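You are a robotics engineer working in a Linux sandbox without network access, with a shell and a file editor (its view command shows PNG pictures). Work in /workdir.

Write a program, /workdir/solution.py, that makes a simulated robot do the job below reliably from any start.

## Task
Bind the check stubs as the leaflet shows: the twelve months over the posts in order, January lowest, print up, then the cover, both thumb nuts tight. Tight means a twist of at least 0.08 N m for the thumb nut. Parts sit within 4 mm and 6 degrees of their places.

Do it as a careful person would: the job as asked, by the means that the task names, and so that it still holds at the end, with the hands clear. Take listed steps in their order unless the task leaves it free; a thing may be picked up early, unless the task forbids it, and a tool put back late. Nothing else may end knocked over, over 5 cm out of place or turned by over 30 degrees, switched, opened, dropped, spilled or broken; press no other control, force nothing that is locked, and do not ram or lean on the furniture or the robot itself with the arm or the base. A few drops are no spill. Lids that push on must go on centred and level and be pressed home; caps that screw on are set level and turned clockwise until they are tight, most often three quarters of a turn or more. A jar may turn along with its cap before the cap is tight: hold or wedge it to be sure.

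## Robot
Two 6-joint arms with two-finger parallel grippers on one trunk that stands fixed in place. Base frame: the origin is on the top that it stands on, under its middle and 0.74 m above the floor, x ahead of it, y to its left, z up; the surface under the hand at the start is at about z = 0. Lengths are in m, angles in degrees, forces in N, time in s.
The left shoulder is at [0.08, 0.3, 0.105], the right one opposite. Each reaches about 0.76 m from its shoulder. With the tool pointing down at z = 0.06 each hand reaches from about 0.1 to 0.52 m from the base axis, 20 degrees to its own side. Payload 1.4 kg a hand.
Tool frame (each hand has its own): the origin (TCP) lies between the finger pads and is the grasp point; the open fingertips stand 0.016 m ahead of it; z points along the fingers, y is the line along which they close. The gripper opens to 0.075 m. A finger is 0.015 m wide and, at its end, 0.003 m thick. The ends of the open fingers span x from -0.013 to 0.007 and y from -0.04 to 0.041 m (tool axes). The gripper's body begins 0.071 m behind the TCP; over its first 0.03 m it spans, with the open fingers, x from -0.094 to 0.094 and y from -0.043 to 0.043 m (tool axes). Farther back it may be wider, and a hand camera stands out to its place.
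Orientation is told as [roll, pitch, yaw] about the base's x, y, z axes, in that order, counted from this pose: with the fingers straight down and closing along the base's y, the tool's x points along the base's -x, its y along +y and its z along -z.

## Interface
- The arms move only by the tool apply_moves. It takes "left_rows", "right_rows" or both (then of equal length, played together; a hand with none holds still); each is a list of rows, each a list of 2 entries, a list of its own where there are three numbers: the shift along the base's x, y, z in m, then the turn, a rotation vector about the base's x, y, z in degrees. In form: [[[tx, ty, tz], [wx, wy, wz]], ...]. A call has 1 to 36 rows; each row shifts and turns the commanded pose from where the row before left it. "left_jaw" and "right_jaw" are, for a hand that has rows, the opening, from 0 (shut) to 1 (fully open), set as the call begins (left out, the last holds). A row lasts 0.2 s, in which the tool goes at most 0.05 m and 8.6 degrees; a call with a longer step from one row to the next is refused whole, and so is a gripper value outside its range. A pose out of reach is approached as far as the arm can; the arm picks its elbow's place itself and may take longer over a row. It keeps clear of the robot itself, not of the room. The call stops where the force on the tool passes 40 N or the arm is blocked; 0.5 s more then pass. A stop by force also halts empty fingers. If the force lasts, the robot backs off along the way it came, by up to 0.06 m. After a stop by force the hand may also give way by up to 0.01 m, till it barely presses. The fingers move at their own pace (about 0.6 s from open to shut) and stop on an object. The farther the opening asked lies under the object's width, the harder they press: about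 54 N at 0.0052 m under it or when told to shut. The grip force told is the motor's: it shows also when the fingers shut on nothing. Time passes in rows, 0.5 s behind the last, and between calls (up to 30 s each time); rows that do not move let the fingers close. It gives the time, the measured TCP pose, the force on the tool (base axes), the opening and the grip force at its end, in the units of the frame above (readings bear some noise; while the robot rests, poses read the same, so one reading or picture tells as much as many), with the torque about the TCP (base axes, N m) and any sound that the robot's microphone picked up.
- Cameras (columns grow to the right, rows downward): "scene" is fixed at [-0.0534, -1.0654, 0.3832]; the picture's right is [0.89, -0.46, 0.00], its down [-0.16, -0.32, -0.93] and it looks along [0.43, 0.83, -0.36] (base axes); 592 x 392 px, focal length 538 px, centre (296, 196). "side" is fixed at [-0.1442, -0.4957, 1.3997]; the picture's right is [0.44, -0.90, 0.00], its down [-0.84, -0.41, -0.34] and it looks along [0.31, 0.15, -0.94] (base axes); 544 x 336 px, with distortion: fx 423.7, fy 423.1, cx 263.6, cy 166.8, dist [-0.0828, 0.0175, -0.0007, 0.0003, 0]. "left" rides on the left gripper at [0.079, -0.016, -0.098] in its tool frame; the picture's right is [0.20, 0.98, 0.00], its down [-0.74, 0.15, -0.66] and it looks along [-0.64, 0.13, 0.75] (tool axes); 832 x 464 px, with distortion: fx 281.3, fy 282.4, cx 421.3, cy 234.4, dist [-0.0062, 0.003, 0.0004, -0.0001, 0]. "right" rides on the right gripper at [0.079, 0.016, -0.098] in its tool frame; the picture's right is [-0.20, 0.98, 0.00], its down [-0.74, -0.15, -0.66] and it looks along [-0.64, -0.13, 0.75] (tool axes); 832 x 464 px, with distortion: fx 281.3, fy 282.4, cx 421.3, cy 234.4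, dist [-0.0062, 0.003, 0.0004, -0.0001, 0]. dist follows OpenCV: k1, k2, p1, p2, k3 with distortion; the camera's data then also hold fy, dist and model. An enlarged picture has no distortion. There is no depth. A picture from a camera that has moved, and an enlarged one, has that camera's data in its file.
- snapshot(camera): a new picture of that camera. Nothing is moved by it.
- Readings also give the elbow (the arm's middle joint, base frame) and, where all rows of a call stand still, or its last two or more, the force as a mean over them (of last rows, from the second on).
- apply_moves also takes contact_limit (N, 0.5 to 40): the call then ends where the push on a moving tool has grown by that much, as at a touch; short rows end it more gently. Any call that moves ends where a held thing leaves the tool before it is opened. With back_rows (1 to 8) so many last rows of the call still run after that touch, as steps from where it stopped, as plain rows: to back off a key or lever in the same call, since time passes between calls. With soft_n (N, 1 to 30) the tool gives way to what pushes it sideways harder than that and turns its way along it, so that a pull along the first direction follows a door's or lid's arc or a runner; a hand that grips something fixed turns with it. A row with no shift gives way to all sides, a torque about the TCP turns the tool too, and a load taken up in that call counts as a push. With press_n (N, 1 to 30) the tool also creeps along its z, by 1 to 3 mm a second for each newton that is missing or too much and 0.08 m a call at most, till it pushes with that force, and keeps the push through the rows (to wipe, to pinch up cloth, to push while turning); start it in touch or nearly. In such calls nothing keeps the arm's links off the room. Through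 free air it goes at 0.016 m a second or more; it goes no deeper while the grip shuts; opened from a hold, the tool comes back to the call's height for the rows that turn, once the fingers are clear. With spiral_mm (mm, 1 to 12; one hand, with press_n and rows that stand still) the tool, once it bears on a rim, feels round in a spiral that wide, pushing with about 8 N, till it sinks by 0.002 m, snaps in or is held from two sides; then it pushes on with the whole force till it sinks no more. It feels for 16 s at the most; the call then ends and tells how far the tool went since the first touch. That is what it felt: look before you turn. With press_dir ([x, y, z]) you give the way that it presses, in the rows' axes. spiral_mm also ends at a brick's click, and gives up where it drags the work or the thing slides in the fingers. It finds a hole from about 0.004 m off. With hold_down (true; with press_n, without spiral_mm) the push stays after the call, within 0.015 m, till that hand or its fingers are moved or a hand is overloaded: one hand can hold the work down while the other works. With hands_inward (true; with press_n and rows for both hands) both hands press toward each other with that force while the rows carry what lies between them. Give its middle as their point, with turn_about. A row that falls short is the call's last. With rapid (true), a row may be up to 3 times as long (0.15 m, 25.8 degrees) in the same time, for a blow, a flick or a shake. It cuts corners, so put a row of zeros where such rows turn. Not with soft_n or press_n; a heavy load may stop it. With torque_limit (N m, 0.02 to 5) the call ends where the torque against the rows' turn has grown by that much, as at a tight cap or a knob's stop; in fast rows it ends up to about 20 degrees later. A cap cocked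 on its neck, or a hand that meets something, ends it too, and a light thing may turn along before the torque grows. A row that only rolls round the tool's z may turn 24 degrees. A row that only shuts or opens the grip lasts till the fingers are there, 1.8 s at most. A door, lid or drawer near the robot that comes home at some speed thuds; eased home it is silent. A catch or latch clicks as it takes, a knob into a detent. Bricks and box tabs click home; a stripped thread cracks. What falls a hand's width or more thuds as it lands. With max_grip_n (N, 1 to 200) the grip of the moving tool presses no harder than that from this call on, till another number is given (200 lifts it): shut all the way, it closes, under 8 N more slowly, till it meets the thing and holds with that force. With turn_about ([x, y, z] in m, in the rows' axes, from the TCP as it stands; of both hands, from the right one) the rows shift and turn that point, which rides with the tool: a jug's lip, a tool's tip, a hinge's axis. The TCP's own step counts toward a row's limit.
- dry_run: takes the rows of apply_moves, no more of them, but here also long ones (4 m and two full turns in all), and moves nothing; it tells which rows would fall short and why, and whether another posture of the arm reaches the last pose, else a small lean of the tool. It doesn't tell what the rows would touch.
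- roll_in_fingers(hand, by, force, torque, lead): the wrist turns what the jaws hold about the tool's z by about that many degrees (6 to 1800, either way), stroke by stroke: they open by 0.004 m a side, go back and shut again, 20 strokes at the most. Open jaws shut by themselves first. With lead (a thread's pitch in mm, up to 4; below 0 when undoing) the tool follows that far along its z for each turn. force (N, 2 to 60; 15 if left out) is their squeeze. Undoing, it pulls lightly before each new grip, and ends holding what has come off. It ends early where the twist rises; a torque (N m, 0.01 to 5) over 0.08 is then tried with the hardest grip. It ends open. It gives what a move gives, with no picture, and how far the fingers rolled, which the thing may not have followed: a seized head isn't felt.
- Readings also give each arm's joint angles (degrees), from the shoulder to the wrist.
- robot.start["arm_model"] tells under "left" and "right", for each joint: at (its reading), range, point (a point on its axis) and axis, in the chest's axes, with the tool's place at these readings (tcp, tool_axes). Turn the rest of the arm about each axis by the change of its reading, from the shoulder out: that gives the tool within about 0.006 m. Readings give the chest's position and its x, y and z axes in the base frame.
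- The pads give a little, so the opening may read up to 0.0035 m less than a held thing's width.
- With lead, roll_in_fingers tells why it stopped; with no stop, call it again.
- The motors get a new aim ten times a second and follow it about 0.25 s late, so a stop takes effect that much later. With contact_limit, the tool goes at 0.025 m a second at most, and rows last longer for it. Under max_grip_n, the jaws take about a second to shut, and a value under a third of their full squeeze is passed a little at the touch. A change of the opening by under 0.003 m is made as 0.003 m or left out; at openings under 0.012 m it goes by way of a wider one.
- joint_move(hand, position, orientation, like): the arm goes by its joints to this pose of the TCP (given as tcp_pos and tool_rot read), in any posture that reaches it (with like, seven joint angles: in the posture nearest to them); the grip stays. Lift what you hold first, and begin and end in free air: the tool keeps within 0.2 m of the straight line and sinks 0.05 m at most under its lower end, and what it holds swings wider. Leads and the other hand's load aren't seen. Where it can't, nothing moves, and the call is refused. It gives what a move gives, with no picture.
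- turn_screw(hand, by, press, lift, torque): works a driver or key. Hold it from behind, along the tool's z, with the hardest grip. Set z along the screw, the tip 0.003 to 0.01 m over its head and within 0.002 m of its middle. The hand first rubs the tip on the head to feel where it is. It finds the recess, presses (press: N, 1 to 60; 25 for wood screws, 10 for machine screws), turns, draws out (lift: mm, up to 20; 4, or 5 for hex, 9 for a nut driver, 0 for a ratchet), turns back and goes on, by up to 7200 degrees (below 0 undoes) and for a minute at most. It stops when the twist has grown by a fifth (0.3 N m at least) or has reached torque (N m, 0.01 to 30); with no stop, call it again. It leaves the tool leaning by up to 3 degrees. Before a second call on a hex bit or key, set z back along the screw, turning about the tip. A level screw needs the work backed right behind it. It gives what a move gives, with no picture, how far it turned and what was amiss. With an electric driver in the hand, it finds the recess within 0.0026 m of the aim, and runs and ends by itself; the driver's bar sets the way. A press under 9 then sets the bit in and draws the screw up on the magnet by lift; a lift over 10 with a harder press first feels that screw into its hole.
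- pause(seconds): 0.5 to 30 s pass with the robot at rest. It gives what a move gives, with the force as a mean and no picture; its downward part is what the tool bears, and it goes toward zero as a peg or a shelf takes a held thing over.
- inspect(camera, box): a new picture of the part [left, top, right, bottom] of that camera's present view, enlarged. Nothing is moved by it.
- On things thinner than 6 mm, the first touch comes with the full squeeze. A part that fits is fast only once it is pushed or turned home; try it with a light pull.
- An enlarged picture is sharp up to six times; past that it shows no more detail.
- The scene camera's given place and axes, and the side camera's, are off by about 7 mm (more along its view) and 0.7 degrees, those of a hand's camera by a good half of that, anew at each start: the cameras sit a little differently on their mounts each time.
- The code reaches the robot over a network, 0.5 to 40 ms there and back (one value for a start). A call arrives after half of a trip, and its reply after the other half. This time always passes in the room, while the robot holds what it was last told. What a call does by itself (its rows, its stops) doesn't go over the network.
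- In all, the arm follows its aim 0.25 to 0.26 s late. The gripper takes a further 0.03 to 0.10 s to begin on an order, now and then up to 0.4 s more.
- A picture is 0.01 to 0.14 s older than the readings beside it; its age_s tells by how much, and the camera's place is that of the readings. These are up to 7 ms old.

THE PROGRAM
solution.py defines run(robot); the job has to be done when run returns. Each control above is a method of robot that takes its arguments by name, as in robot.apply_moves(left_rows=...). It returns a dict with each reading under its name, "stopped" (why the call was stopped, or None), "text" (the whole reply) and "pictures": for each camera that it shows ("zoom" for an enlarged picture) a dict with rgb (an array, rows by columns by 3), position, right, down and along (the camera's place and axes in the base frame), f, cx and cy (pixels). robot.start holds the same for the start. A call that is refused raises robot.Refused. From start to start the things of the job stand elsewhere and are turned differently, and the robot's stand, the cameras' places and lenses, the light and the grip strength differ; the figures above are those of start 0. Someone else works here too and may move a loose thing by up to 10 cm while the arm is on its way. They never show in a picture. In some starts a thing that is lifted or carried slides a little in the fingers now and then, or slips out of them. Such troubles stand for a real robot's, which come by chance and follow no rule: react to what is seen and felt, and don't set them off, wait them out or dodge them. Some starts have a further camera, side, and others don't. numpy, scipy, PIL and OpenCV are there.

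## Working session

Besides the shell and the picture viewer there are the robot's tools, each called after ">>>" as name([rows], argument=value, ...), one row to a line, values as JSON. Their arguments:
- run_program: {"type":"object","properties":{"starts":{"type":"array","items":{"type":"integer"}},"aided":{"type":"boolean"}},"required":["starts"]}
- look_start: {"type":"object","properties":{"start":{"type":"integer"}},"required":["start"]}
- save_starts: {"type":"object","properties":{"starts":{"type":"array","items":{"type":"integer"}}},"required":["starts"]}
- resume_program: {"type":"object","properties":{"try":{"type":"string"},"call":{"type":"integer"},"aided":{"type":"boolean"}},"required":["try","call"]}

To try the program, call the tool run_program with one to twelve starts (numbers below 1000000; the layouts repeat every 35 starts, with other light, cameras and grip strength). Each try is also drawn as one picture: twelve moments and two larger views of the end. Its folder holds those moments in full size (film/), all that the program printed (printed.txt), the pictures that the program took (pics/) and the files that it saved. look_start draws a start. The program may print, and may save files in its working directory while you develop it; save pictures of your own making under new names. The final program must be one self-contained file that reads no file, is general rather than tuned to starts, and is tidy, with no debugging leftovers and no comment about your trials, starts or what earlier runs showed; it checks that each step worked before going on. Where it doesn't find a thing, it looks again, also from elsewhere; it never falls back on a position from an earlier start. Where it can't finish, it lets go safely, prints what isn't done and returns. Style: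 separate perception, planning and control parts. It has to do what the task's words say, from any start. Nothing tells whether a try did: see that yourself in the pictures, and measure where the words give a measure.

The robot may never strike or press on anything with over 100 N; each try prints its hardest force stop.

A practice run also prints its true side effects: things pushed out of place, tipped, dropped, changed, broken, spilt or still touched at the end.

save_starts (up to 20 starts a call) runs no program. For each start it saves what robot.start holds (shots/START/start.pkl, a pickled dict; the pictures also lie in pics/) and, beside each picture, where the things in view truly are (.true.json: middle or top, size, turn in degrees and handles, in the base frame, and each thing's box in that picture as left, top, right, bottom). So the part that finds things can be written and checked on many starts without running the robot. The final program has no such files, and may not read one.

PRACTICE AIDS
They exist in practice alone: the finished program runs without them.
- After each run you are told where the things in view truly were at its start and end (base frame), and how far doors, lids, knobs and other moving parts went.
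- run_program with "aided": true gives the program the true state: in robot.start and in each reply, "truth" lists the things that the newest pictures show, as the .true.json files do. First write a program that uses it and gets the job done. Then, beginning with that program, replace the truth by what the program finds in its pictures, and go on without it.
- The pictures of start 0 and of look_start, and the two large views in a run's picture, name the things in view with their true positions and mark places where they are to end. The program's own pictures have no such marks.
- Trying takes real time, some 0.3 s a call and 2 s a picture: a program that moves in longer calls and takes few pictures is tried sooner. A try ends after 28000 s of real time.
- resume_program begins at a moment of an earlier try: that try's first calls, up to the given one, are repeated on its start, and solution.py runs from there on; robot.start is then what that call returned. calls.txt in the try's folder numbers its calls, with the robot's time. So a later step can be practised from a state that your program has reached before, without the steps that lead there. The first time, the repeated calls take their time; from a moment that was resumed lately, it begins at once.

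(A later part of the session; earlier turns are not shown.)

View /workdir/runs/004_start13/pics/014_zoom.png

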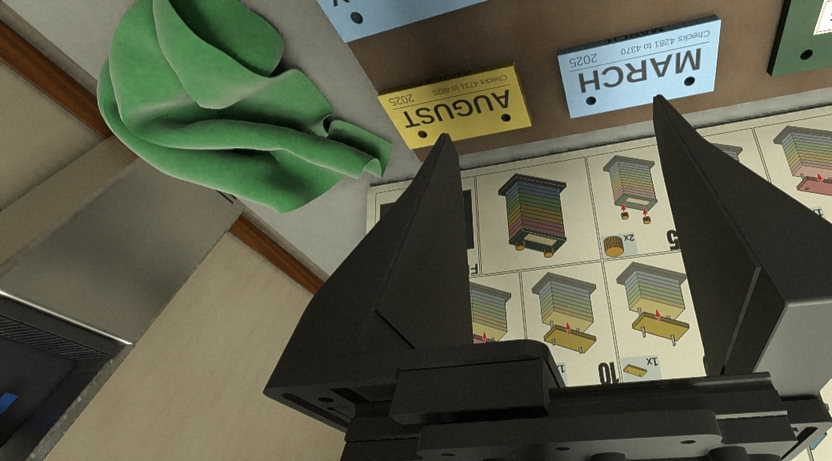

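View /workdir/runs/004_start13/pics/019_right.png

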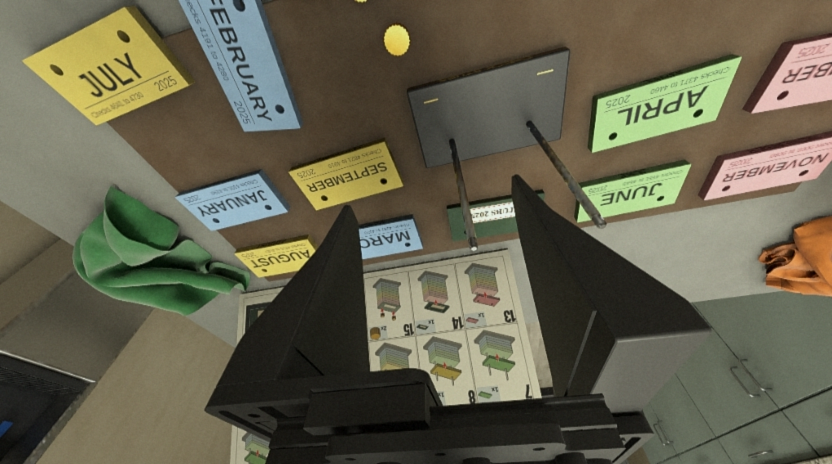

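View /workdir/runs/004_start13/pics/023_right.png

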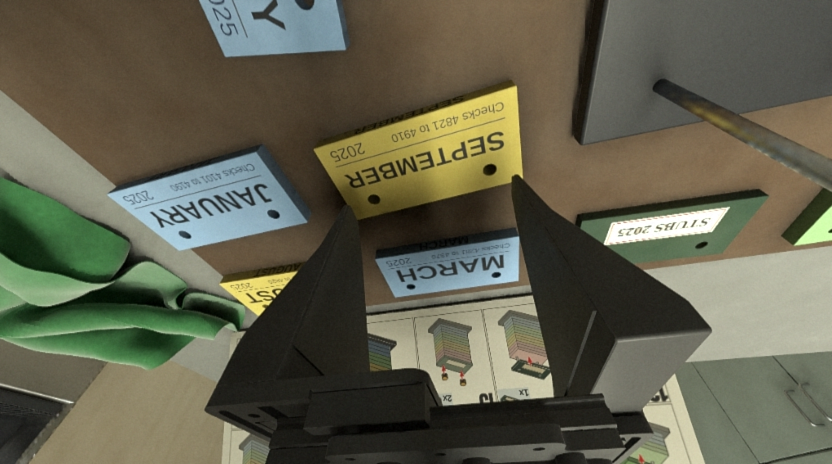

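View /workdir/runs/004_start13/pics/024_zoom.png

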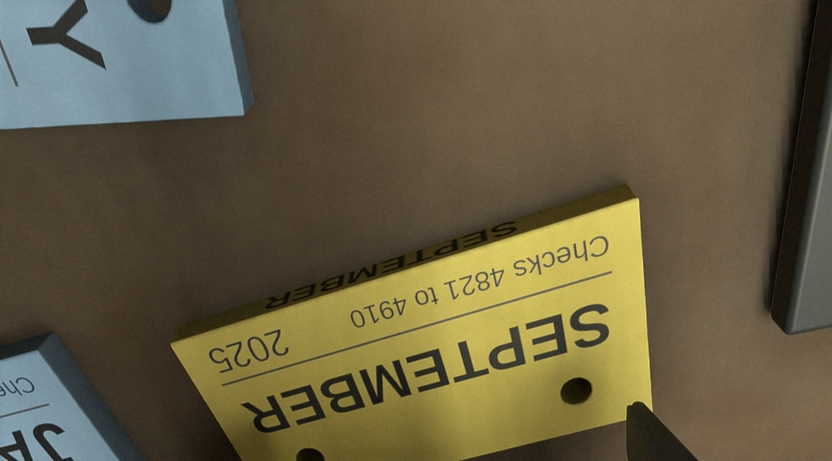

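```bash
cd /workdir; cat > dev/kin.py <<'E'
import numpy as np, pickle
from scipy.spatial.transform import Rotation as Ro
R0=np.diag([-1.,1,-1])
def rot(rpy): return Ro.from_euler('xyz',rpy,degrees=True).as_matrix()@R0
def expm(w):
    t=np.linalg.norm(w)
    if t<1e-12: return np.eye(3)
    k=w/t; K=np.array([[0,-k[2],k[1]],[k[2],0,-k[0]],[-k[1],k[0],0]])
    return np.eye(3)+np.sin(t)*K+(1-np.cos(t))*K@K
def logm(R): return Ro.from_matrix(R).as_rotvec()
J=[0,1,3,4,5,6]
class Kin:
    def __init__(s,start,hand):
        m=start['arm_model'][hand]; c=np.array(start['chest position'])
        s.q0=np.radians(np.array(m['at'])[J]); s.lim=np.radians(np.array(m['range'])[J])
        s.pt=np.array(m['point'])[J]+c; s.ax=np.array(m['axis'])[J]; s.ax/=np.linalg.norm(s.ax,axis=1)[:,None]
        s.p0=np.array(m['tcp'])+c; s.R0=Ro.from_matrix(np.array(m['tool_axes']).T).as_matrix()
    def fk(s,q,jac=False):
        R=np.eye(3);p=np.zeros(3);A=[];P=[]
        for i in range(6):
            A.append(R@s.ax[i]);P.append(R@s.pt[i]+p)
            E=expm(s.ax[i]*(q[i]-s.q0[i])); p=p+R@(s.pt[i]-E@s.pt[i]); R=R@E
        t=R@s.p0+p
        if jac:
            A=np.array(A);P=np.array(P)
            return t,R@s.R0,np.vstack([np.cross(A,t-P).T,A.T]),P,A
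        return t,R@s.R0
    def ik(s,p,R,q=None):
        q=s.q0.copy() if q is None else q.copy()
        for i in range(60):
            t,Rr,Jm,_,_=s.fk(q,True)
            e=np.r_[p-t,logm(R@Rr.T)]
            if np.abs(e).max()<1e-6: break
            W=np.diag([1,1,1,.2,.2,.2]); A=W@Jm
            d=np.linalg.solve(A.T@A+1e-5*np.eye(6),A.T@W@e); d*=min(1,.4/np.abs(d).max()); q+=d
        return q,np.abs(e).max()<1e-4
    def margin(s,q): return np.degrees(np.minimum(q-s.lim[:,0],s.lim[:,1]-q))
if __name__=='__main__':
    st=pickle.load(open('/workdir/shots/13/start.pkl','rb')); k=Kin(st,'right')
    for tag,r in pickle.load(open('/workdir/runs/004_start13/log.pkl','rb')):
        if 'right_tcp_pos' in r:
            p,R=k.fk(np.radians(np.array(r['right_joint angles'])[J])); print(tag,((p-r['right_tcp_pos'])*1e3).round(1),np.degrees(logm(R@rot(r['right_tool_rot']).T)).round(2))
    print('max z, tool down; rows r, cols tool yaw rel. to radial')
    for r in np.arange(.1,.56,.03):
        out=[]
        for yaw in(0,30,60,90,110):
            zs=[]
            for z in np.arange(0,.25,.005):
                q,ok=k.ik(np.array([.06+r,-.3,z]),rot([0,0,yaw]))
                if ok and k.margin(q).min()>0: zs.append(z)
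            out.append('%.3f-%.3f'%(min(zs),max(zs)) if zs else '     -     ')
        print('%.2f'%r,out)
E
python3 dev/kin.py
```

```text
up [-0.   0.5  0.1] [-0.01  0.    0.  ]
still [-0.1  0.2  0.2] [-0.01  0.    0.  ]
still [-0.1  0.2  0.2] [-0.01  0.    0.  ]
x+1 [-0.3  0.   0.3] [-0.01  0.    0.  ]
x+1 [-0.2 -0.3 -0.3] [-0.01  0.1   0.  ]
x+1 [ 0.   0.1 -0.4] [-0.01  0.1   0.  ]
x+1 [0.3 0.  0.1] [-0.  0.  0.]
y+1 [ 0.3 -0.  -0.5] [-0.01  0.    0.  ]
y+1 [ 0.4  0.1 -0.5] [-0.01  0.    0.  ]
y+1 [ 0.2 -0.1 -0.4] [-0.01  0.   -0.1 ]
y+1 [-0.2 -0.4 -0.5] [-0.01  0.1  -0.1 ]
file [-0.  -0.3 -0.1] [-0.03  0.    0.  ]
file2 [-0.  -0.6  0.2] [ 0.01 -0.02  0.  ]
sep [-0.1 -0.1 -0.1] [ 0.01 -0.08  0.  ]
sep [ 0.4 -0.1 -0.2] [-0.08 -0.02 -0.1 ]
max z, tool down; rows r, cols tool yaw rel. to radial
0.10 ['0.000-0.145', '0.000-0.145', '0.000-0.140', '0.000-0.125', '0.000-0.115']
0.13 ['0.000-0.160', '0.000-0.160', '0.000-0.155', '0.000-0.145', '0.000-0.135']
0.16 ['0.000-0.170', '0.000-0.170', '0.000-0.165', '0.000-0.160', '0.000-0.150']
0.19 ['0.000-0.175', '0.000-0.175', '0.000-0.175', '0.000-0.170', '0.000-0.165']
0.22 ['0.000-0.180', '0.000-0.175', '0.000-0.175', '0.000-0.175', '0.000-0.170']
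0.25 ['0.000-0.175', '0.000-0.175', '0.000-0.175', '0.000-0.175', '0.000-0.175']
0.28 ['0.000-0.170', '0.000-0.170', '0.000-0.175', '0.000-0.175', '0.000-0.180']
0.31 ['0.000-0.165', '0.000-0.165', '0.000-0.170', '0.000-0.175', '0.000-0.175']
0.34 ['0.000-0.150', '0.000-0.155', '0.000-0.160', '0.000-0.165', '0.000-0.170']
0.37 ['0.000-0.135', '0.000-0.135', '0.000-0.145', '0.000-0.155', '0.000-0.160']
0.40 ['0.000-0.110', '0.000-0.115', '0.000-0.125', '0.000-0.140', '0.000-0.150']
0.43 ['0.000-0.075', '0.000-0.085', '0.000-0.100', '0.000-0.120', '0.000-0.130']
0.46 ['0.000-0.030', '0.000-0.040', '0.000-0.065', '0.000-0.090', '0.000-0.105']
0.49 ['     -     ', '     -     ', '0.000-0.010', '0.000-0.050', '0.000-0.075']
0.52 ['     -     ', '     -     ', '     -     ', '     -     ', '0.000-0.025']
0.55 ['     -     ', '     -     ', '     -     ', '     -     ', '     -     ']
```

```bash
cd /workdir; cat > dev/ctl.py <<'E'
import numpy as np, pickle, time
from kin import *
class Bot:
    def __init__(s,robot):
        s.r=robot; s.st=robot.start; s.log=[]
        s.kin={h:Kin(pickle.load(open('/workdir/shots/13/start.pkl','rb')),h) for h in('left','right')}
        s.last=robot.start
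    def q(s,h): return np.radians(np.array(s.last[h+'_joint angles'])[J])
    def pose(s,h): return np.array(s.last[h+'_tcp_pos']),rot(s.last[h+'_tool_rot'])
    def call(s,h,rows,jaw=None,tag='',**k):
        a={h+'_rows':[[list(map(float,d)),list(map(float,w))] for d,w in rows]}
        if jaw is not None: a[h+'_jaw']=jaw
        r=s.r.apply_moves(**a,**k); s.take(h,r,tag); return r
    def take(s,h,r,tag=''):
        s.last=r
        print(tag,r['clock'],r[h+'_tcp_pos'],r[h+'_tool_rot'],'F',r[h+'_wrist_force'],'T',r[h+'_torque'],'w',r[h+'_width'],r[h+'_grasp_force'],r['stopped'] or '',[l for l in r['text'].split('\n') if 'reach' in l or 'sound' in l or 'heard' in l] or '')
    def rows(s,poses):
        out=[]
        for (p,R),(p2,R2) in zip(poses,poses[1:]): out.append((p2-p,np.degrees(logm(R2@R.T))))
        return out
    def goq(s,h,q,**k):
        q0=s.q(h); kin=s.kin[h]
        for n in range(1,200):
            rows=s.rows([kin.fk(q0+(q-q0)*i/n) for i in range(n+1)])
            if max(np.linalg.norm(d) for d,w in rows)<.035 and max(np.linalg.norm(w) for d,w in rows)<8: break
        for i in range(0,len(rows),36): r=s.call(h,rows[i:i+36],**k)
        return r
    def line(s,h,p,R,step=.02,**k):
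        p0,R0_=s.pose(h); w=np.degrees(logm(R@R0_.T)); d=np.array(p)-p0
        n=int(max(1,np.ceil(np.linalg.norm(d)/step),np.ceil(np.linalg.norm(w)/6)))
        return s.call(h,[(d/n,w/n)]*n,**k)
    def go(s,h,p,R,**k):
        kin=s.kin[h]; q,ok=kin.ik(np.array(p),R,s.q(h))
        if not ok or kin.margin(q).min()<1: q,ok=kin.ik(np.array(p),R)
        if not ok or kin.margin(q).min()<1: print('unreachable',p,kin.margin(q).round(0)); return None
        return s.goq(h,q,**k)
    def snap(s,cam,tag='',box=None):
        r=s.r.snapshot(camera=cam) if box is None else s.r.inspect(camera=cam,box=[int(b) for b in box])
        pic=list(r['pictures'].values())[0]
        s.log.append(dict(tag=tag,cam=cam,pic=pic,read={k:v for k,v in s.last.items() if k not in('pictures','text','truth')},truth=r.get('truth'),box=box))
        return pic
    def save(s): pickle.dump(s.log,open('log.pkl','wb'))
def tool(yaw,alpha=0):
    """yaw about base z; alpha>0 leans the body away from the camera"""
    return expm(np.array([0,0,np.radians(yaw)]))@expm(np.array([0,np.radians(alpha),0]))@R0
def project(pic,P):
    d=np.atleast_2d(P)-pic['position']; z=d@pic['along']
    return np.c_[pic['cx']+pic['f']*(d@pic['right'])/z,pic['cy']+pic.get('fy',pic['f'])*(d@pic['down'])/z]
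E
cat > dev/t1.py <<'E'
import sys; sys.path.insert(0,'/workdir/dev')
from ctl import *
st=pickle.load(open('/workdir/shots/13/start.pkl','rb')); k=Kin(st,'right')
print(tool(0,30).round(2))
c=np.array([.079,.016,-.098]); al=np.array([-.64,-.13,.75])
for q in ([0,15,70,84,90,0],[0,15,55,84,130,90],[0,15,55,84,50,90],[0,15,55,84,130,-90],[0,0,60,84,50,110],[0,0,60,84,130,110],[0,-10,70,84,130,110],[0,-10,70,84,130,-110],[0,-10,70,84,50,110],[0,-10,70,84,50,-110]):
    p,R=k.fk(np.radians(q)); print(q,p.round(3),(p+R@c).round(3),(R@al).round(2))
for al in(-45,-30,-15,0,15,30,45,60):
  for yaw in(90,-90):
    for fy in(-.295,-.145,-.045):
        q,ok=k.ik(np.array([.32,fy,.18]),tool(yaw,al)); print(al,yaw,fy,ok,np.degrees(q).round(0),k.margin(q).min().round(0))
E
python3 dev/t1.py
```

```text
[[-0.87  0.   -0.5 ]
 [ 0.    1.    0.  ]
 [ 0.5   0.   -0.87]]
[0, 15, 70, 84, 90, 0] [ 0.39  -0.3    0.197] [ 0.294 -0.284  0.278] [ 0.77 -0.13 -0.61]
[0, 15, 55, 84, 130, 90] [ 0.459 -0.373  0.294] [ 0.463 -0.25   0.323] [-0.05 -0.97 -0.2 ]
[0, 15, 55, 84, 50, 90] [ 0.434 -0.159  0.345] [ 0.393 -0.162  0.465] [ 0.32 -0.01 -0.94]
[0, 15, 55, 84, 130, -90] [ 0.434 -0.441  0.345] [ 0.364 -0.438  0.451] [ 0.55  0.01 -0.83]
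[0, 0, 60, 84, 50, 110] [ 0.377 -0.161  0.411] [ 0.341 -0.172  0.532] [ 0.27  0.06 -0.95]
[0, 0, 60, 84, 130, 110] [ 0.409 -0.375  0.368] [ 0.424 -0.26   0.418] [-0.15 -0.91 -0.38]
[0, -10, 70, 84, 130, 110] [ 0.363 -0.375  0.364] [ 0.379 -0.26   0.414] [-0.15 -0.91 -0.38]
[0, -10, 70, 84, 130, -110] [ 0.331 -0.439  0.407] [ 0.267 -0.437  0.516] [ 0.5   0.01 -0.86]
[0, -10, 70, 84, 50, 110] [ 0.331 -0.161  0.407] [ 0.295 -0.172  0.528] [ 0.27  0.06 -0.95]
[0, -10, 70, 84, 50, -110] [ 0.363 -0.225  0.364] [ 0.358 -0.349  0.39 ] [ 0.02  0.98 -0.19]
-45 90 -0.295 True [ -17.    5.   91.  100.   48. -114.] -12.0
-45 90 -0.145 True [ 15.  -4. 101.  69.  47. -70.] 19.0
-45 90 -0.045 True [ 33.   1.  97.  53.  54. -47.] 35.0
-45 -90 -0.295 True [ 19.   6.  90. 102. 132. 116.] -14.0
-45 -90 -0.145 True [ 43.  30.  62. 123. 121. 143.] -35.0
-45 -90 -0.045 False [ 53.  64.   1. 153. 115. 152.] -65.0
-30 90 -0.295 True [  -9.    1.   92.   93.   60. -100.] -5.0
-30 90 -0.145 True [ 23.  -0.  93.  75.  63. -64.] 13.0
-30 90 -0.045 True [ 39.   9.  83.  68.  67. -47.] 20.0
-30 -90 -0.295 True [ 11.   1.  91.  94. 119. 103.] -6.0
-30 -90 -0.145 True [ 38.  19.  70. 110. 113. 132.] -22.0
-30 -90 -0.045 True [ 49.  44.  31. 128. 109. 143.] -40.0
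-15 90 -0.295 True [  1.  -1.  92.  89.  75. -89.] -1.0
-15 90 -0.145 True [ 31.   6.  85.  82.  77. -58.] 6.0
-15 90 -0.045 True [ 44.  19.  68.  82.  79. -45.] 6.0
-15 -90 -0.295 True [  1.  -1.  92.  90. 105.  91.] -2.0
-15 -90 -0.145 True [ 31.  10.  79.  98. 103. 122.] -10.0
-15 -90 -0.045 True [ 45.  27.  57. 107. 101. 136.] -19.0
0 90 -0.295 True [ 11.  -1.  93.  88.  90. -79.] 0.0
0 90 -0.145 True [ 37.  14.  77.  90.  90. -53.] -2.0
0 90 -0.045 True [ 49.  32.  50.  98.  90. -41.] -10.0
0 -90 -0.295 True [-9. -1. 93. 88. 90. 81.] 0.0
0 -90 -0.145 True [ 23.   3.  89.  88.  90. 113.] -0.0
0 -90 -0.045 True [ 39.  15.  74.  90.  90. 129.] -11.0
15 90 -0.295 True [ 19.   3.  93.  89. 104. -70.] -1.0
15 90 -0.145 True [ 43.  22.  69.  99. 101. -46.] -11.0
15 90 -0.045 False [ 53.  58.   9. 126.  99. -36.] -38.0
15 -90 -0.295 True [-17.   2.  94.  89.  76.  72.] -1.0
15 -90 -0.145 True [ 15.  -1.  97.  80.  76. 105.] 8.0
15 -90 -0.045 True [ 33.   6.  89.  76.  77. 124.] -6.0
30 90 -0.295 True [ 26.   8.  95.  92. 117. -61.] -4.0
30 90 -0.145 True [ 47.  32.  63. 108. 110. -39.] -20.0
30 90 -0.045 False [ 55.  65.   4. 136. 107. -31.] -48.0
30 -90 -0.295 True [-24.   6.  96.  91.  63.  63.] -3.0
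30 -90 -0.145 True [  7.  -3. 105.  74.  60.  99.] 14.0
30 -90 -0.045 True [ 27.   0. 102.  62.  64. 121.] -3.0
45 90 -0.295 True [ 31.  14.  96.  97. 127. -50.] -9.0
45 90 -0.145 True [ 49.  41.  58. 118. 117. -31.] -30.0
45 90 -0.045 False [ 57.  76.  -5. 149. 113. -25.] -61.0
45 -90 -0.295 True [-29.  13.  98.  95.  52.  52.] -7.0
45 -90 -0.145 True [  1.  -3. 113.  68.  45.  92.] 20.0
45 -90 -0.045 True [ 22.  -3. 115.  48.  49. 120.] -2.0
60 90 -0.295 True [ 33.  22.  98. 104. 136. -37.] -16.0
60 90 -0.145 True [ 51.  49.  56. 128. 123. -22.] -40.0
60 90 -0.045 False [ 58.  63.  35. 138. 117. -17.] -50.0
60 -90 -0.295 True [-32.  21. 100. 102.  43.  39.] -14.0
60 -90 -0.145 True [ -2.   1. 119.  64.  30.  85.] 24.0
60 -90 -0.045 True [ 19.  -5. 127.  29.  35. 124.] -6.0
```

```bash
cd /workdir; cat > solution.py <<'E'
import sys; sys.path.insert(0,'/workdir/dev')
from ctl import *
def zoomat(b,cam,P,half,tag):
    pic=b.snap(cam,tag+'_full'); u,v=project(pic,np.array(P))[0]; H,W=pic['rgb'].shape[:2]
    hw=half; hh=half*H/W
    u=np.clip(u,hw,W-hw); v=np.clip(v,hh,H-hh)
    return b.snap(cam,tag,[u-hw,v-hh,u+hw,v+hh])
def run(robot):
    b=Bot(robot); h='right'; rad=np.radians
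    b.goq(h,rad([0,15,55,84,50,90]),tag='look'); b.snap(h,'look')
    b.goq(h,rad([30,0,60,84,50,110]),tag='look'); b.snap(h,'look')
    b.goq(h,rad([-25,-20,85,84,50,110]),tag='look'); b.snap(h,'look')
    b.goq(h,rad([30,-20,85,84,50,110]),tag='look'); b.snap(h,'look')
    b.goq(h,rad([0,0,50,40,90,0]),tag='leaf'); b.snap(h,'leaf'); 
    b.goq(h,rad([5,-10,85,60,90,0]),tag='leaf'); b.snap(h,'leaf'); b.snap(h,'leafz',[150,0,690,300])
    b.go(h,[.32,-.095,.19],tool(90,-20),tag='thr'); zoomat(b,h,[.336,-.13,.155],70,'tip')
    zoomat(b,'scene',[.32,-.095,.2],90,'grip')
    b.go(h,[.30,-.20,.2],tool(60,-25),tag='x'); b.snap(h,'x')
    b.go(h,[.30,-.25,.15],tool(90,0),tag='x'); b.snap(h,'x')
    zoomat(b,'scene',[.3,-.25,.22],70,'grip')
    b.go(h,[.30,-.25,.15],tool(0,0),tag='x'); b.snap(h,'x')
    zoomat(b,'scene',[.3,-.25,.22],70,'grip')
    b.go(h,[.35,-.378,.07],tool(-90,30),tag='jan'); zoomat(b,h,[.35,-.378,.016],170,'jan')
    b.go(h,[.30,-.3,.12],tool(0,0),tag='x')
    b.go(h,[.21,-.2,.05],tool(90,-20),tag='nut'); zoomat(b,h,[.211,-.172,.013],70,'nut')
    b.go(h,[.30,-.3,.12],tool(0,0),tag='x')
    b.save()
E
```

```text
(no output)
```

>>> run_program(starts=[13], aided=true)

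```text
start 13: the program ran to its end; ended at 38 s after 36 calls; force stops 0; side effects: none; picture: runs/005_start13/film.png
truly, at the start (base frame, m): stub file middle [0.32, -0.095, 0.081], turned -90.0 degrees; january stub pad middle [0.35, -0.378, 0.011], turned -88.0 degrees; february stub pad middle [0.234, -0.277, 0.011], turned -10.0 degrees; march stub pad middle [0.445, -0.242, 0.011], turned -90.0 degrees; april stub pad middle [0.35, 0.052, 0.011], turned -86.0 degrees; may stub pad middle [0.115, 0.148, 0.005], turned -83.0 degrees; june stub pad middle [0.445, 0.052, 0.011], turned -88.0 degrees; july stub pad middle [0.215, -0.384, 0.011], turned 95.0 degrees; august stub pad middle [0.445, -0.378, 0.011], turned -90.0 degrees; september stub pad middle [0.35, -0.242, 0.011], turned -86.0 degrees; october stub pad middle [0.242, 0.13, 0.011], turned -113.0 degrees; november stub pad middle [0.445, 0.188, 0.011], turned -88.0 degrees; december stub pad middle [0.35, 0.188, 0.011], turned -93.0 degrees; stub file cover middle [0.445, -0.095, 0.01], turned -92.0 degrees; thumb nut middle [0.211, -0.172, 0.013], turned -175.0 degrees; thumb nut middle [0.247, -0.157, 0.013], turned -102.0 degrees
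truly, at the end (base frame, m): stub file middle [0.32, -0.095, 0.081], turned -90.0 degrees; january stub pad middle [0.35, -0.378, 0.011], turned -88.0 degrees; february stub pad middle [0.234, -0.277, 0.011], turned -10.0 degrees; march stub pad middle [0.445, -0.242, 0.011], turned -90.0 degrees; april stub pad middle [0.35, 0.052, 0.011], turned -86.0 degrees; may stub pad middle [0.115, 0.148, 0.005], turned -83.0 degrees; june stub pad middle [0.445, 0.052, 0.011], turned -88.0 degrees; july stub pad middle [0.215, -0.384, 0.011], turned 95.0 degrees; august stub pad middle [0.445, -0.378, 0.011], turned -90.0 degrees; september stub pad middle [0.35, -0.242, 0.011], turned -86.0 degrees; october stub pad middle [0.242, 0.13, 0.011], turned -113.0 degrees; november stub pad middle [0.445, 0.188, 0.011], turned -88.0 degrees; december stub pad middle [0.35, 0.188, 0.011], turned -93.0 degrees; stub file cover middle [0.445, -0.095, 0.01], turned -92.0 degrees; thumb nut middle [0.211, -0.172, 0.013], turned -175.0 degrees; thumb nut middle [0.247, -0.157, 0.013], turned -102.0 degrees
look 3.2 [0.4352, -0.1596, 0.3429] [32.1, 35.1, -69.8] F [-4.2, 0.5, -4.8] T [0.03, -0.09, 0.05] w 0.075 0.1  
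look 5.2 [0.2643, -0.0235, 0.4114] [31.6, 43.8, -53.6] F [2.5, -0.8, 3.4] T [-0.02, 0.04, 0.06] w 0.075 0.1  
look 7.5 [0.3267, -0.2696, 0.3698] [24.2, 43.9, -114.0] F [-0.2, 0.4, 1.1] T [-0.03, 0.0, -0.06] w 0.075 0.0  
look 9.7 [0.1888, -0.0662, 0.3685] [24.0, 44.2, -58.4] F [0.2, -1.0, -2.2] T [0.05, -0.05, 0.02] w 0.075 0.1  
leaf 14.3 [0.4682, -0.2973, 0.5278] [88.4, -89.7, -88.0] F [-2.3, 0.3, -4.5] T [0.02, -0.06, 0.0] w 0.075 0.0  
leaf 16.5 [0.394, -0.272, 0.287] [-0.6, -45.6, 5.4] F [2.3, 0.0, 3.2] T [-0.01, 0.06, 0.03] w 0.075 0.1  
thr 19.5 [0.3197, -0.0958, 0.1903] [0.1, -19.5, 89.6] F [-1.7, -1.6, -2.4] T [-0.01, -0.05, -0.03] w 0.075 0.0  
x 20.9 [0.3009, -0.1992, 0.2001] [-0.1, -24.9, 60.6] F [1.2, 0.7, 1.7] T [-0.04, -0.01, -0.02] w 0.075 0.0  
x 22.7 [0.2995, -0.2503, 0.1505] [-0.4, -0.6, 89.7] F [1.7, 1.7, 2.0] T [0.02, 0.0, -0.03] w 0.075 0.2  
x 25.7 [0.2981, -0.2496, 0.1494] [0.4, 0.2, 0.4] F [-2.2, -0.9, -1.1] T [0.0, 0.01, 0.07] w 0.075 0.1  
jan 28.8 [0.3499, -0.3785, 0.0707] [-0.4, 30.0, -90.4] F [-3.1, 2.8, 0.9] T [-0.04, -0.01, 0.06] w 0.075 0.2  
x 31.8 [0.3015, -0.299, 0.1193] [0.6, 0.0, -0.3] F [1.2, -0.3, 0.6] T [0.04, 0.04, -0.01] w 0.075 0.0  
nut 34.7 [0.21, -0.2023, 0.0518] [-0.4, -20.1, 90.2] F [2.0, 0.7, 1.5] T [-0.05, 0.05, -0.03] w 0.075 0.1  
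x 37.7 [0.2981, -0.2988, 0.118] [0.2, 0.2, 0.2] F [-2.2, -0.5, -0.9] T [-0.01, -0.07, 0.06] w 0.075 0.0
```

```bash
cd /workdir; cat > dev/mont.py <<'E'
import sys,pickle,cv2,numpy as np
def mont(ims,out,cols=2,size=(832,464)):
    T=[cv2.resize(i,size,interpolation=cv2.INTER_AREA) for i in ims]
    while len(T)%cols: T.append(np.zeros_like(T[0]))
    cv2.imwrite(out,np.vstack([np.hstack(T[i:i+cols]) for i in range(0,len(T),cols)])[...,::-1])
if __name__=='__main__':
    L=pickle.load(open(sys.argv[1]+'/log.pkl','rb'))
    if len(sys.argv)==2: print([(i,l['tag']) for i,l in enumerate(L)])
    else: mont([L[int(i)]['pic']['rgb'] for i in sys.argv[2:]],'/workdir/dev/m.png')
E
python3 dev/mont.py runs/005_start13; python3 dev/mont.py runs/005_start13 0 3 5 6 7 8;  cp dev/m.png dev/m1.png; python3 dev/mont.py runs/005_start13 10 14 17 18 19 21
```

```text
[(0, 'look'), (1, 'look'), (2, 'look'), (3, 'look'), (4, 'leaf'), (5, 'leaf'), (6, 'leafz'), (7, 'tip_full'), (8, 'tip'), (9, 'grip_full'), (10, 'grip'), (11, 'x'), (12, 'x'), (13, 'grip_full'), (14, 'grip'), (15, 'x'), (16, 'grip_full'), (17, 'grip'), (18, 'jan_full'), (19, 'jan'), (20, 'nut_full'), (21, 'nut')]
```

View /workdir/dev/m1.png

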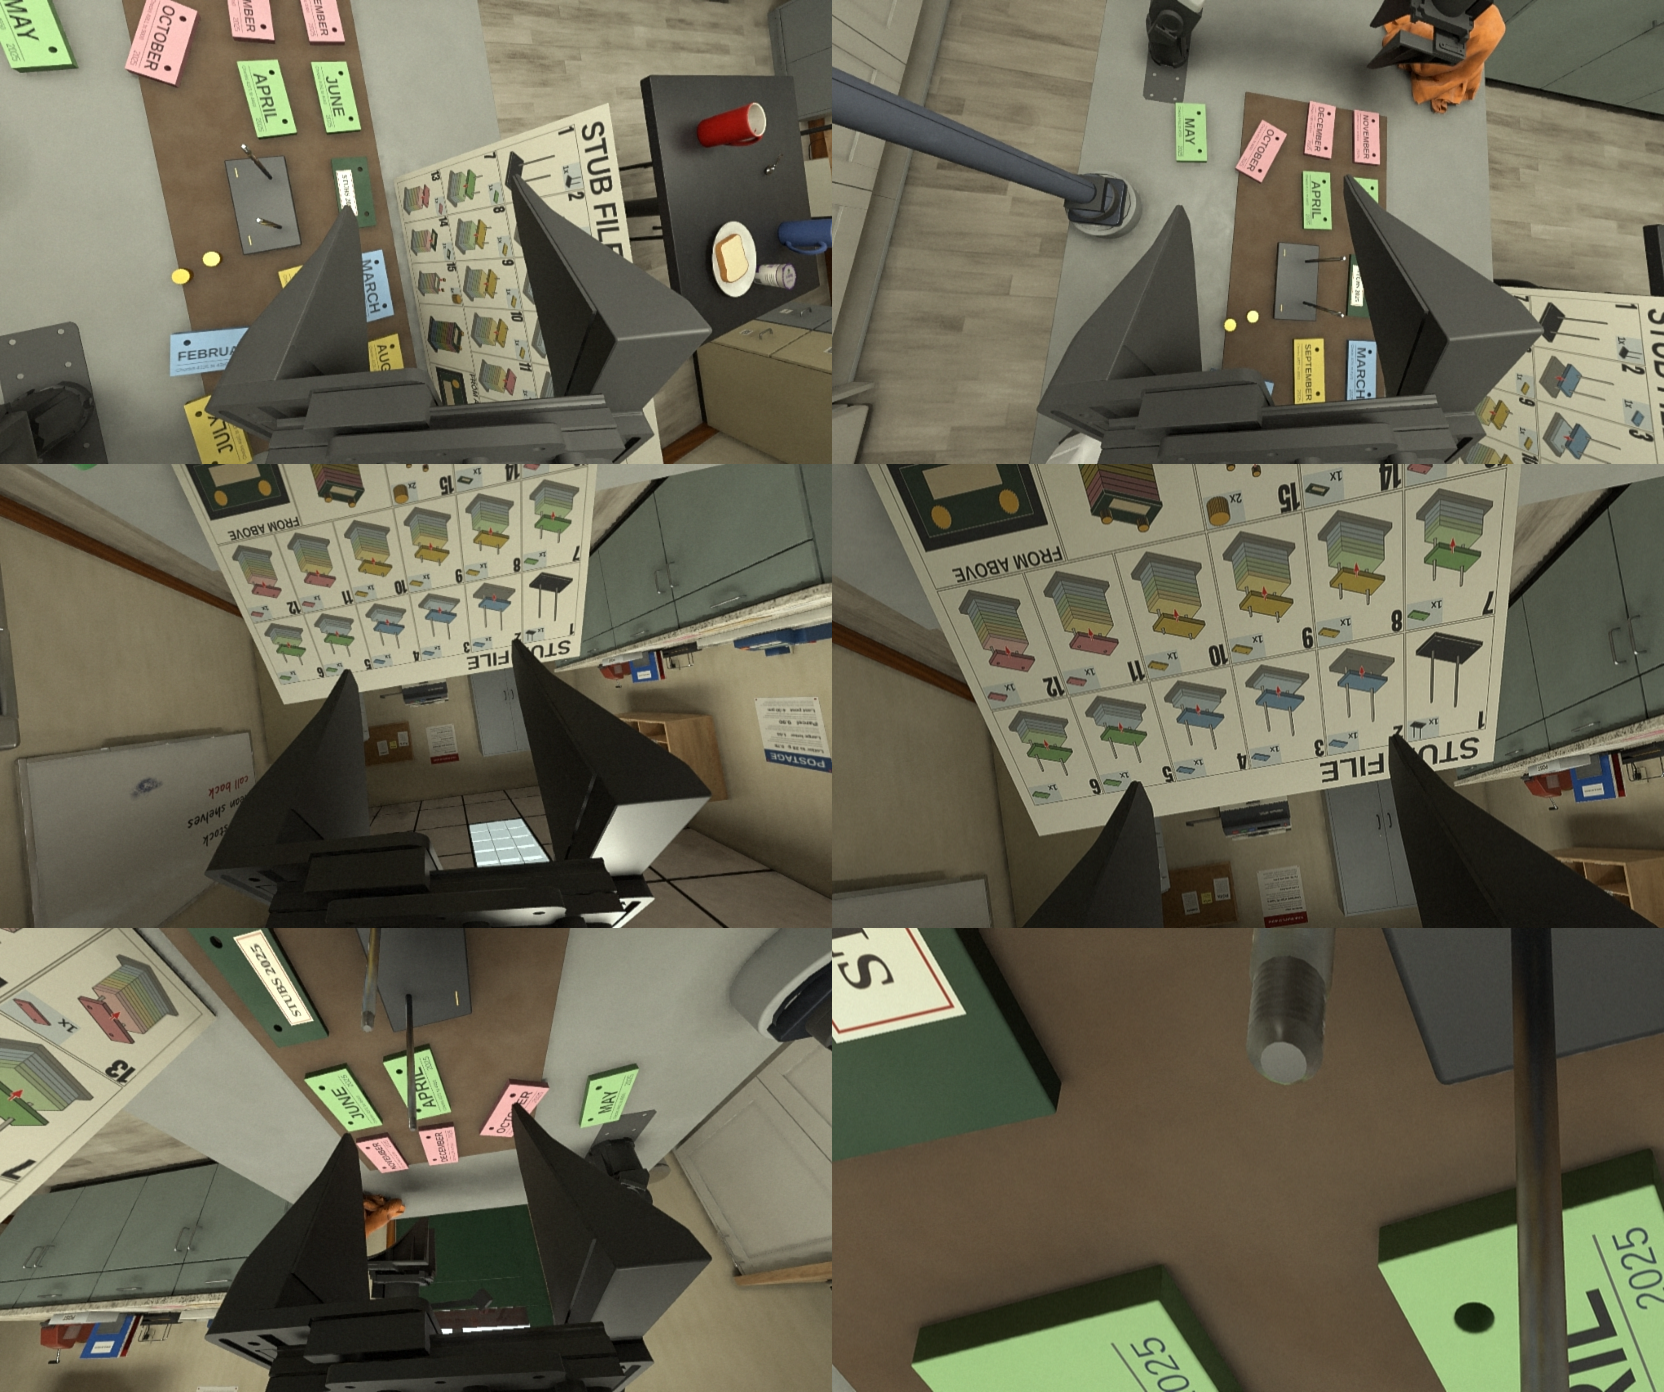

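View /workdir/dev/m.png

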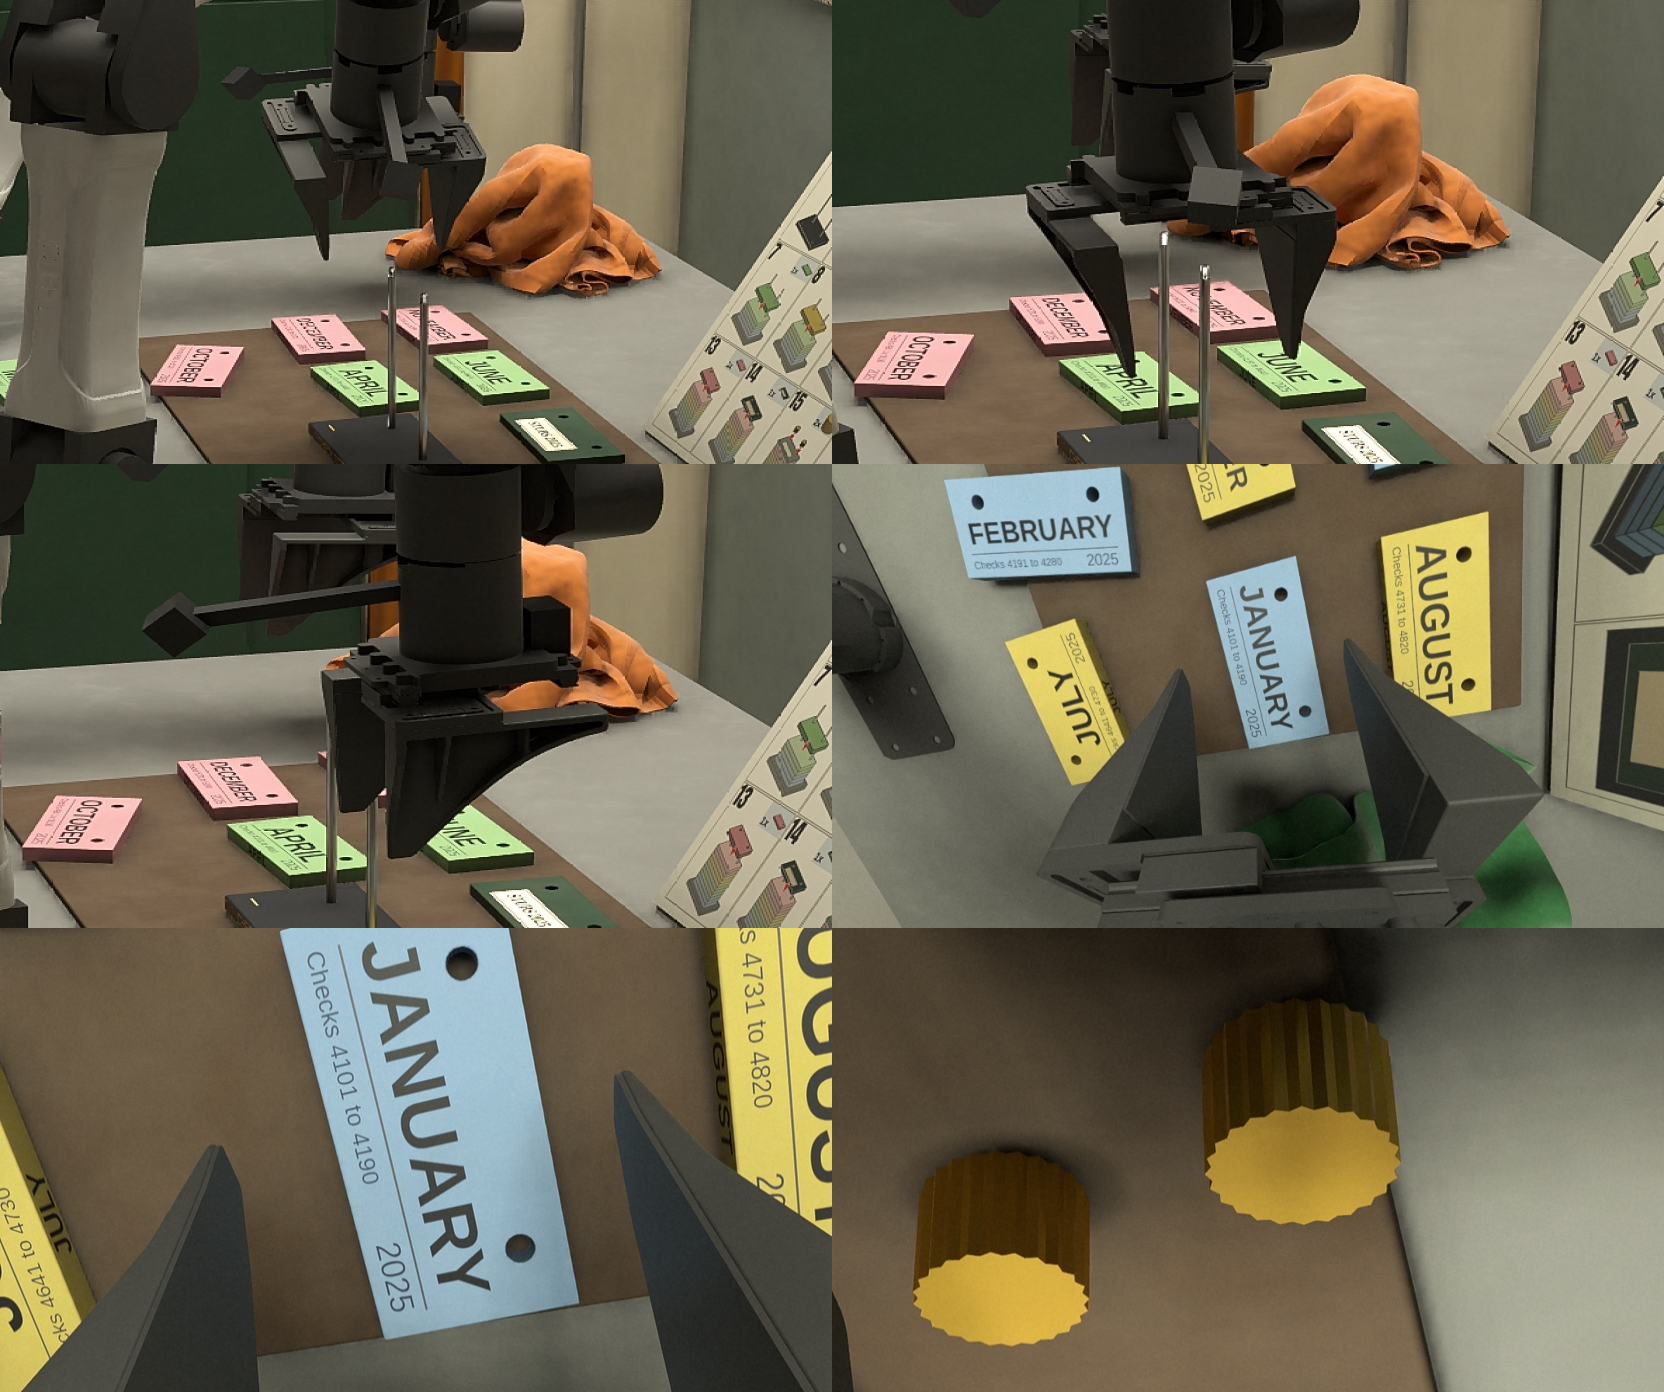

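```bash
cd /workdir; cat > dev/t2.py <<'E'
import sys; sys.path.insert(0,'/workdir/dev')
import pickle,cv2,numpy as np
T=[]
for s in range(12):
    st=pickle.load(open(f'/workdir/shots/{s}/start.pkl','rb'))
    p=st['pictures']['left']
    T.append(cv2.resize(p['rgb'][170:260,330:550],None,fx=2.5,fy=2.5,interpolation=cv2.INTER_CUBIC))
    print(s,p['f'],p['fy'],p['cx'],p['cy'],p['dist'],st['pictures']['right']['cx'])
cv2.imwrite('dev/m.png',np.vstack([np.hstack(T[i:i+3]) for i in range(0,12,3)])[...,::-1])
from kin import *
for s in range(0,35,5):
    st=pickle.load(open(f'/workdir/shots/{s}/start.pkl','rb'))
    for h in('left','right'):
        p=st['pictures'][h]; R=rot(st[h+'_tool_rot']); k=Kin(st,h)
        print(s,h,(R.T@(p['position']-st[h+'_tcp_pos'])).round(4),(R.T@p['right']).round(3),(R.T@p['along']).round(3),k.pt[0],k.fk(np.radians([0,0,90,90,90,0]))[0].round(4))
E
python3 dev/t2.py
```

```text
0 281.3 282.4 421.3 234.4 [-0.0062  0.003   0.0004 -0.0001  0.    ] 421.3
1 281.3 282.4 421.3 234.4 [-0.0062  0.003   0.0004 -0.0001  0.    ] 421.3
2 281.3 282.4 421.3 234.4 [-0.0062  0.003   0.0004 -0.0001  0.    ] 421.3
3 281.3 282.4 421.3 234.4 [-0.0062  0.003   0.0004 -0.0001  0.    ] 421.3
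4 281.3 282.4 421.3 234.4 [-0.0062  0.003   0.0004 -0.0001  0.    ] 421.3
5 281.3 282.4 421.3 234.4 [-0.0062  0.003   0.0004 -0.0001  0.    ] 421.3
6 281.3 282.4 421.3 234.4 [-0.0062  0.003   0.0004 -0.0001  0.    ] 421.3
7 281.3 282.4 421.3 234.4 [-0.0062  0.003   0.0004 -0.0001  0.    ] 421.3
8 281.3 282.4 421.3 234.4 [-0.0062  0.003   0.0004 -0.0001  0.    ] 421.3
9 281.3 282.4 421.3 234.4 [-0.0062  0.003   0.0004 -0.0001  0.    ] 421.3
10 281.3 282.4 421.3 234.4 [-0.0062  0.003   0.0004 -0.0001  0.    ] 421.3
11 281.3 282.4 421.3 234.4 [-0.0062  0.003   0.0004 -0.0001  0.    ] 421.3
0 left [ 0.0787 -0.0164 -0.0978] [0.204 0.979 0.   ] [-0.642  0.134  0.755] [0.06  0.3   0.064] [0.281  0.3    0.1886]
0 right [ 0.0791  0.0166 -0.0983] [-0.203  0.979  0.001] [-0.643 -0.134  0.754] [ 0.06  -0.3    0.064] [ 0.281  -0.3     0.1886]
5 left [ 0.0789 -0.0164 -0.0979] [0.203 0.979 0.001] [-0.642  0.132  0.755] [0.06   0.2998 0.0641] [0.281  0.2998 0.1887]
5 right [ 0.0794  0.0163 -0.0983] [-0.202  0.979  0.001] [-0.643 -0.134  0.754] [ 0.06   -0.3002  0.0641] [ 0.281  -0.3002  0.1887]
10 left [ 0.0785 -0.0163 -0.0978] [ 0.204  0.979 -0.001] [-0.644  0.135  0.753] [0.0601 0.2998 0.064 ] [0.2811 0.2998 0.1886]
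10 right [ 0.0777  0.0162 -0.0982] [-0.202  0.979 -0.002] [-0.644 -0.132  0.754] [ 0.0601 -0.3002  0.064 ] [ 0.2811 -0.3002  0.1886]
15 left [ 0.0786 -0.0163 -0.098 ] [ 0.203  0.979 -0.001] [-0.642  0.134  0.754] [0.06   0.3    0.0641] [0.281  0.3    0.1887]
15 right [ 0.0787  0.0158 -0.0983] [-0.203  0.979 -0.001] [-0.643 -0.132  0.754] [ 0.06   -0.3     0.0641] [ 0.281  -0.3     0.1888]
20 left [ 0.0786 -0.0162 -0.0977] [0.204 0.979 0.001] [-0.643  0.133  0.754] [0.0601 0.3001 0.064 ] [0.2811 0.3001 0.1887]
20 right [ 0.0788  0.0158 -0.0979] [-0.202  0.979  0.001] [-0.644 -0.133  0.754] [ 0.0601 -0.2999  0.064 ] [ 0.2811 -0.2999  0.1886]
25 left [ 0.0787 -0.0162 -0.0979] [0.203 0.979 0.   ] [-0.643  0.133  0.754] [0.0602 0.2998 0.0641] [0.2812 0.2998 0.1888]
25 right [ 0.0782  0.0163 -0.0979] [-0.201  0.98  -0.   ] [-0.643 -0.132  0.755] [ 0.0602 -0.3002  0.0641] [ 0.2812 -0.3002  0.1887]
30 left [ 0.0794 -0.0164 -0.0968] [ 0.201  0.98  -0.001] [-0.644  0.133  0.753] [0.0601 0.3    0.0643] [0.2811 0.3    0.1889]
30 right [ 0.0782  0.0166 -0.0982] [-0.205  0.979 -0.002] [-0.643 -0.133  0.754] [ 0.0601 -0.3     0.0643] [ 0.2811 -0.3     0.1889]
```

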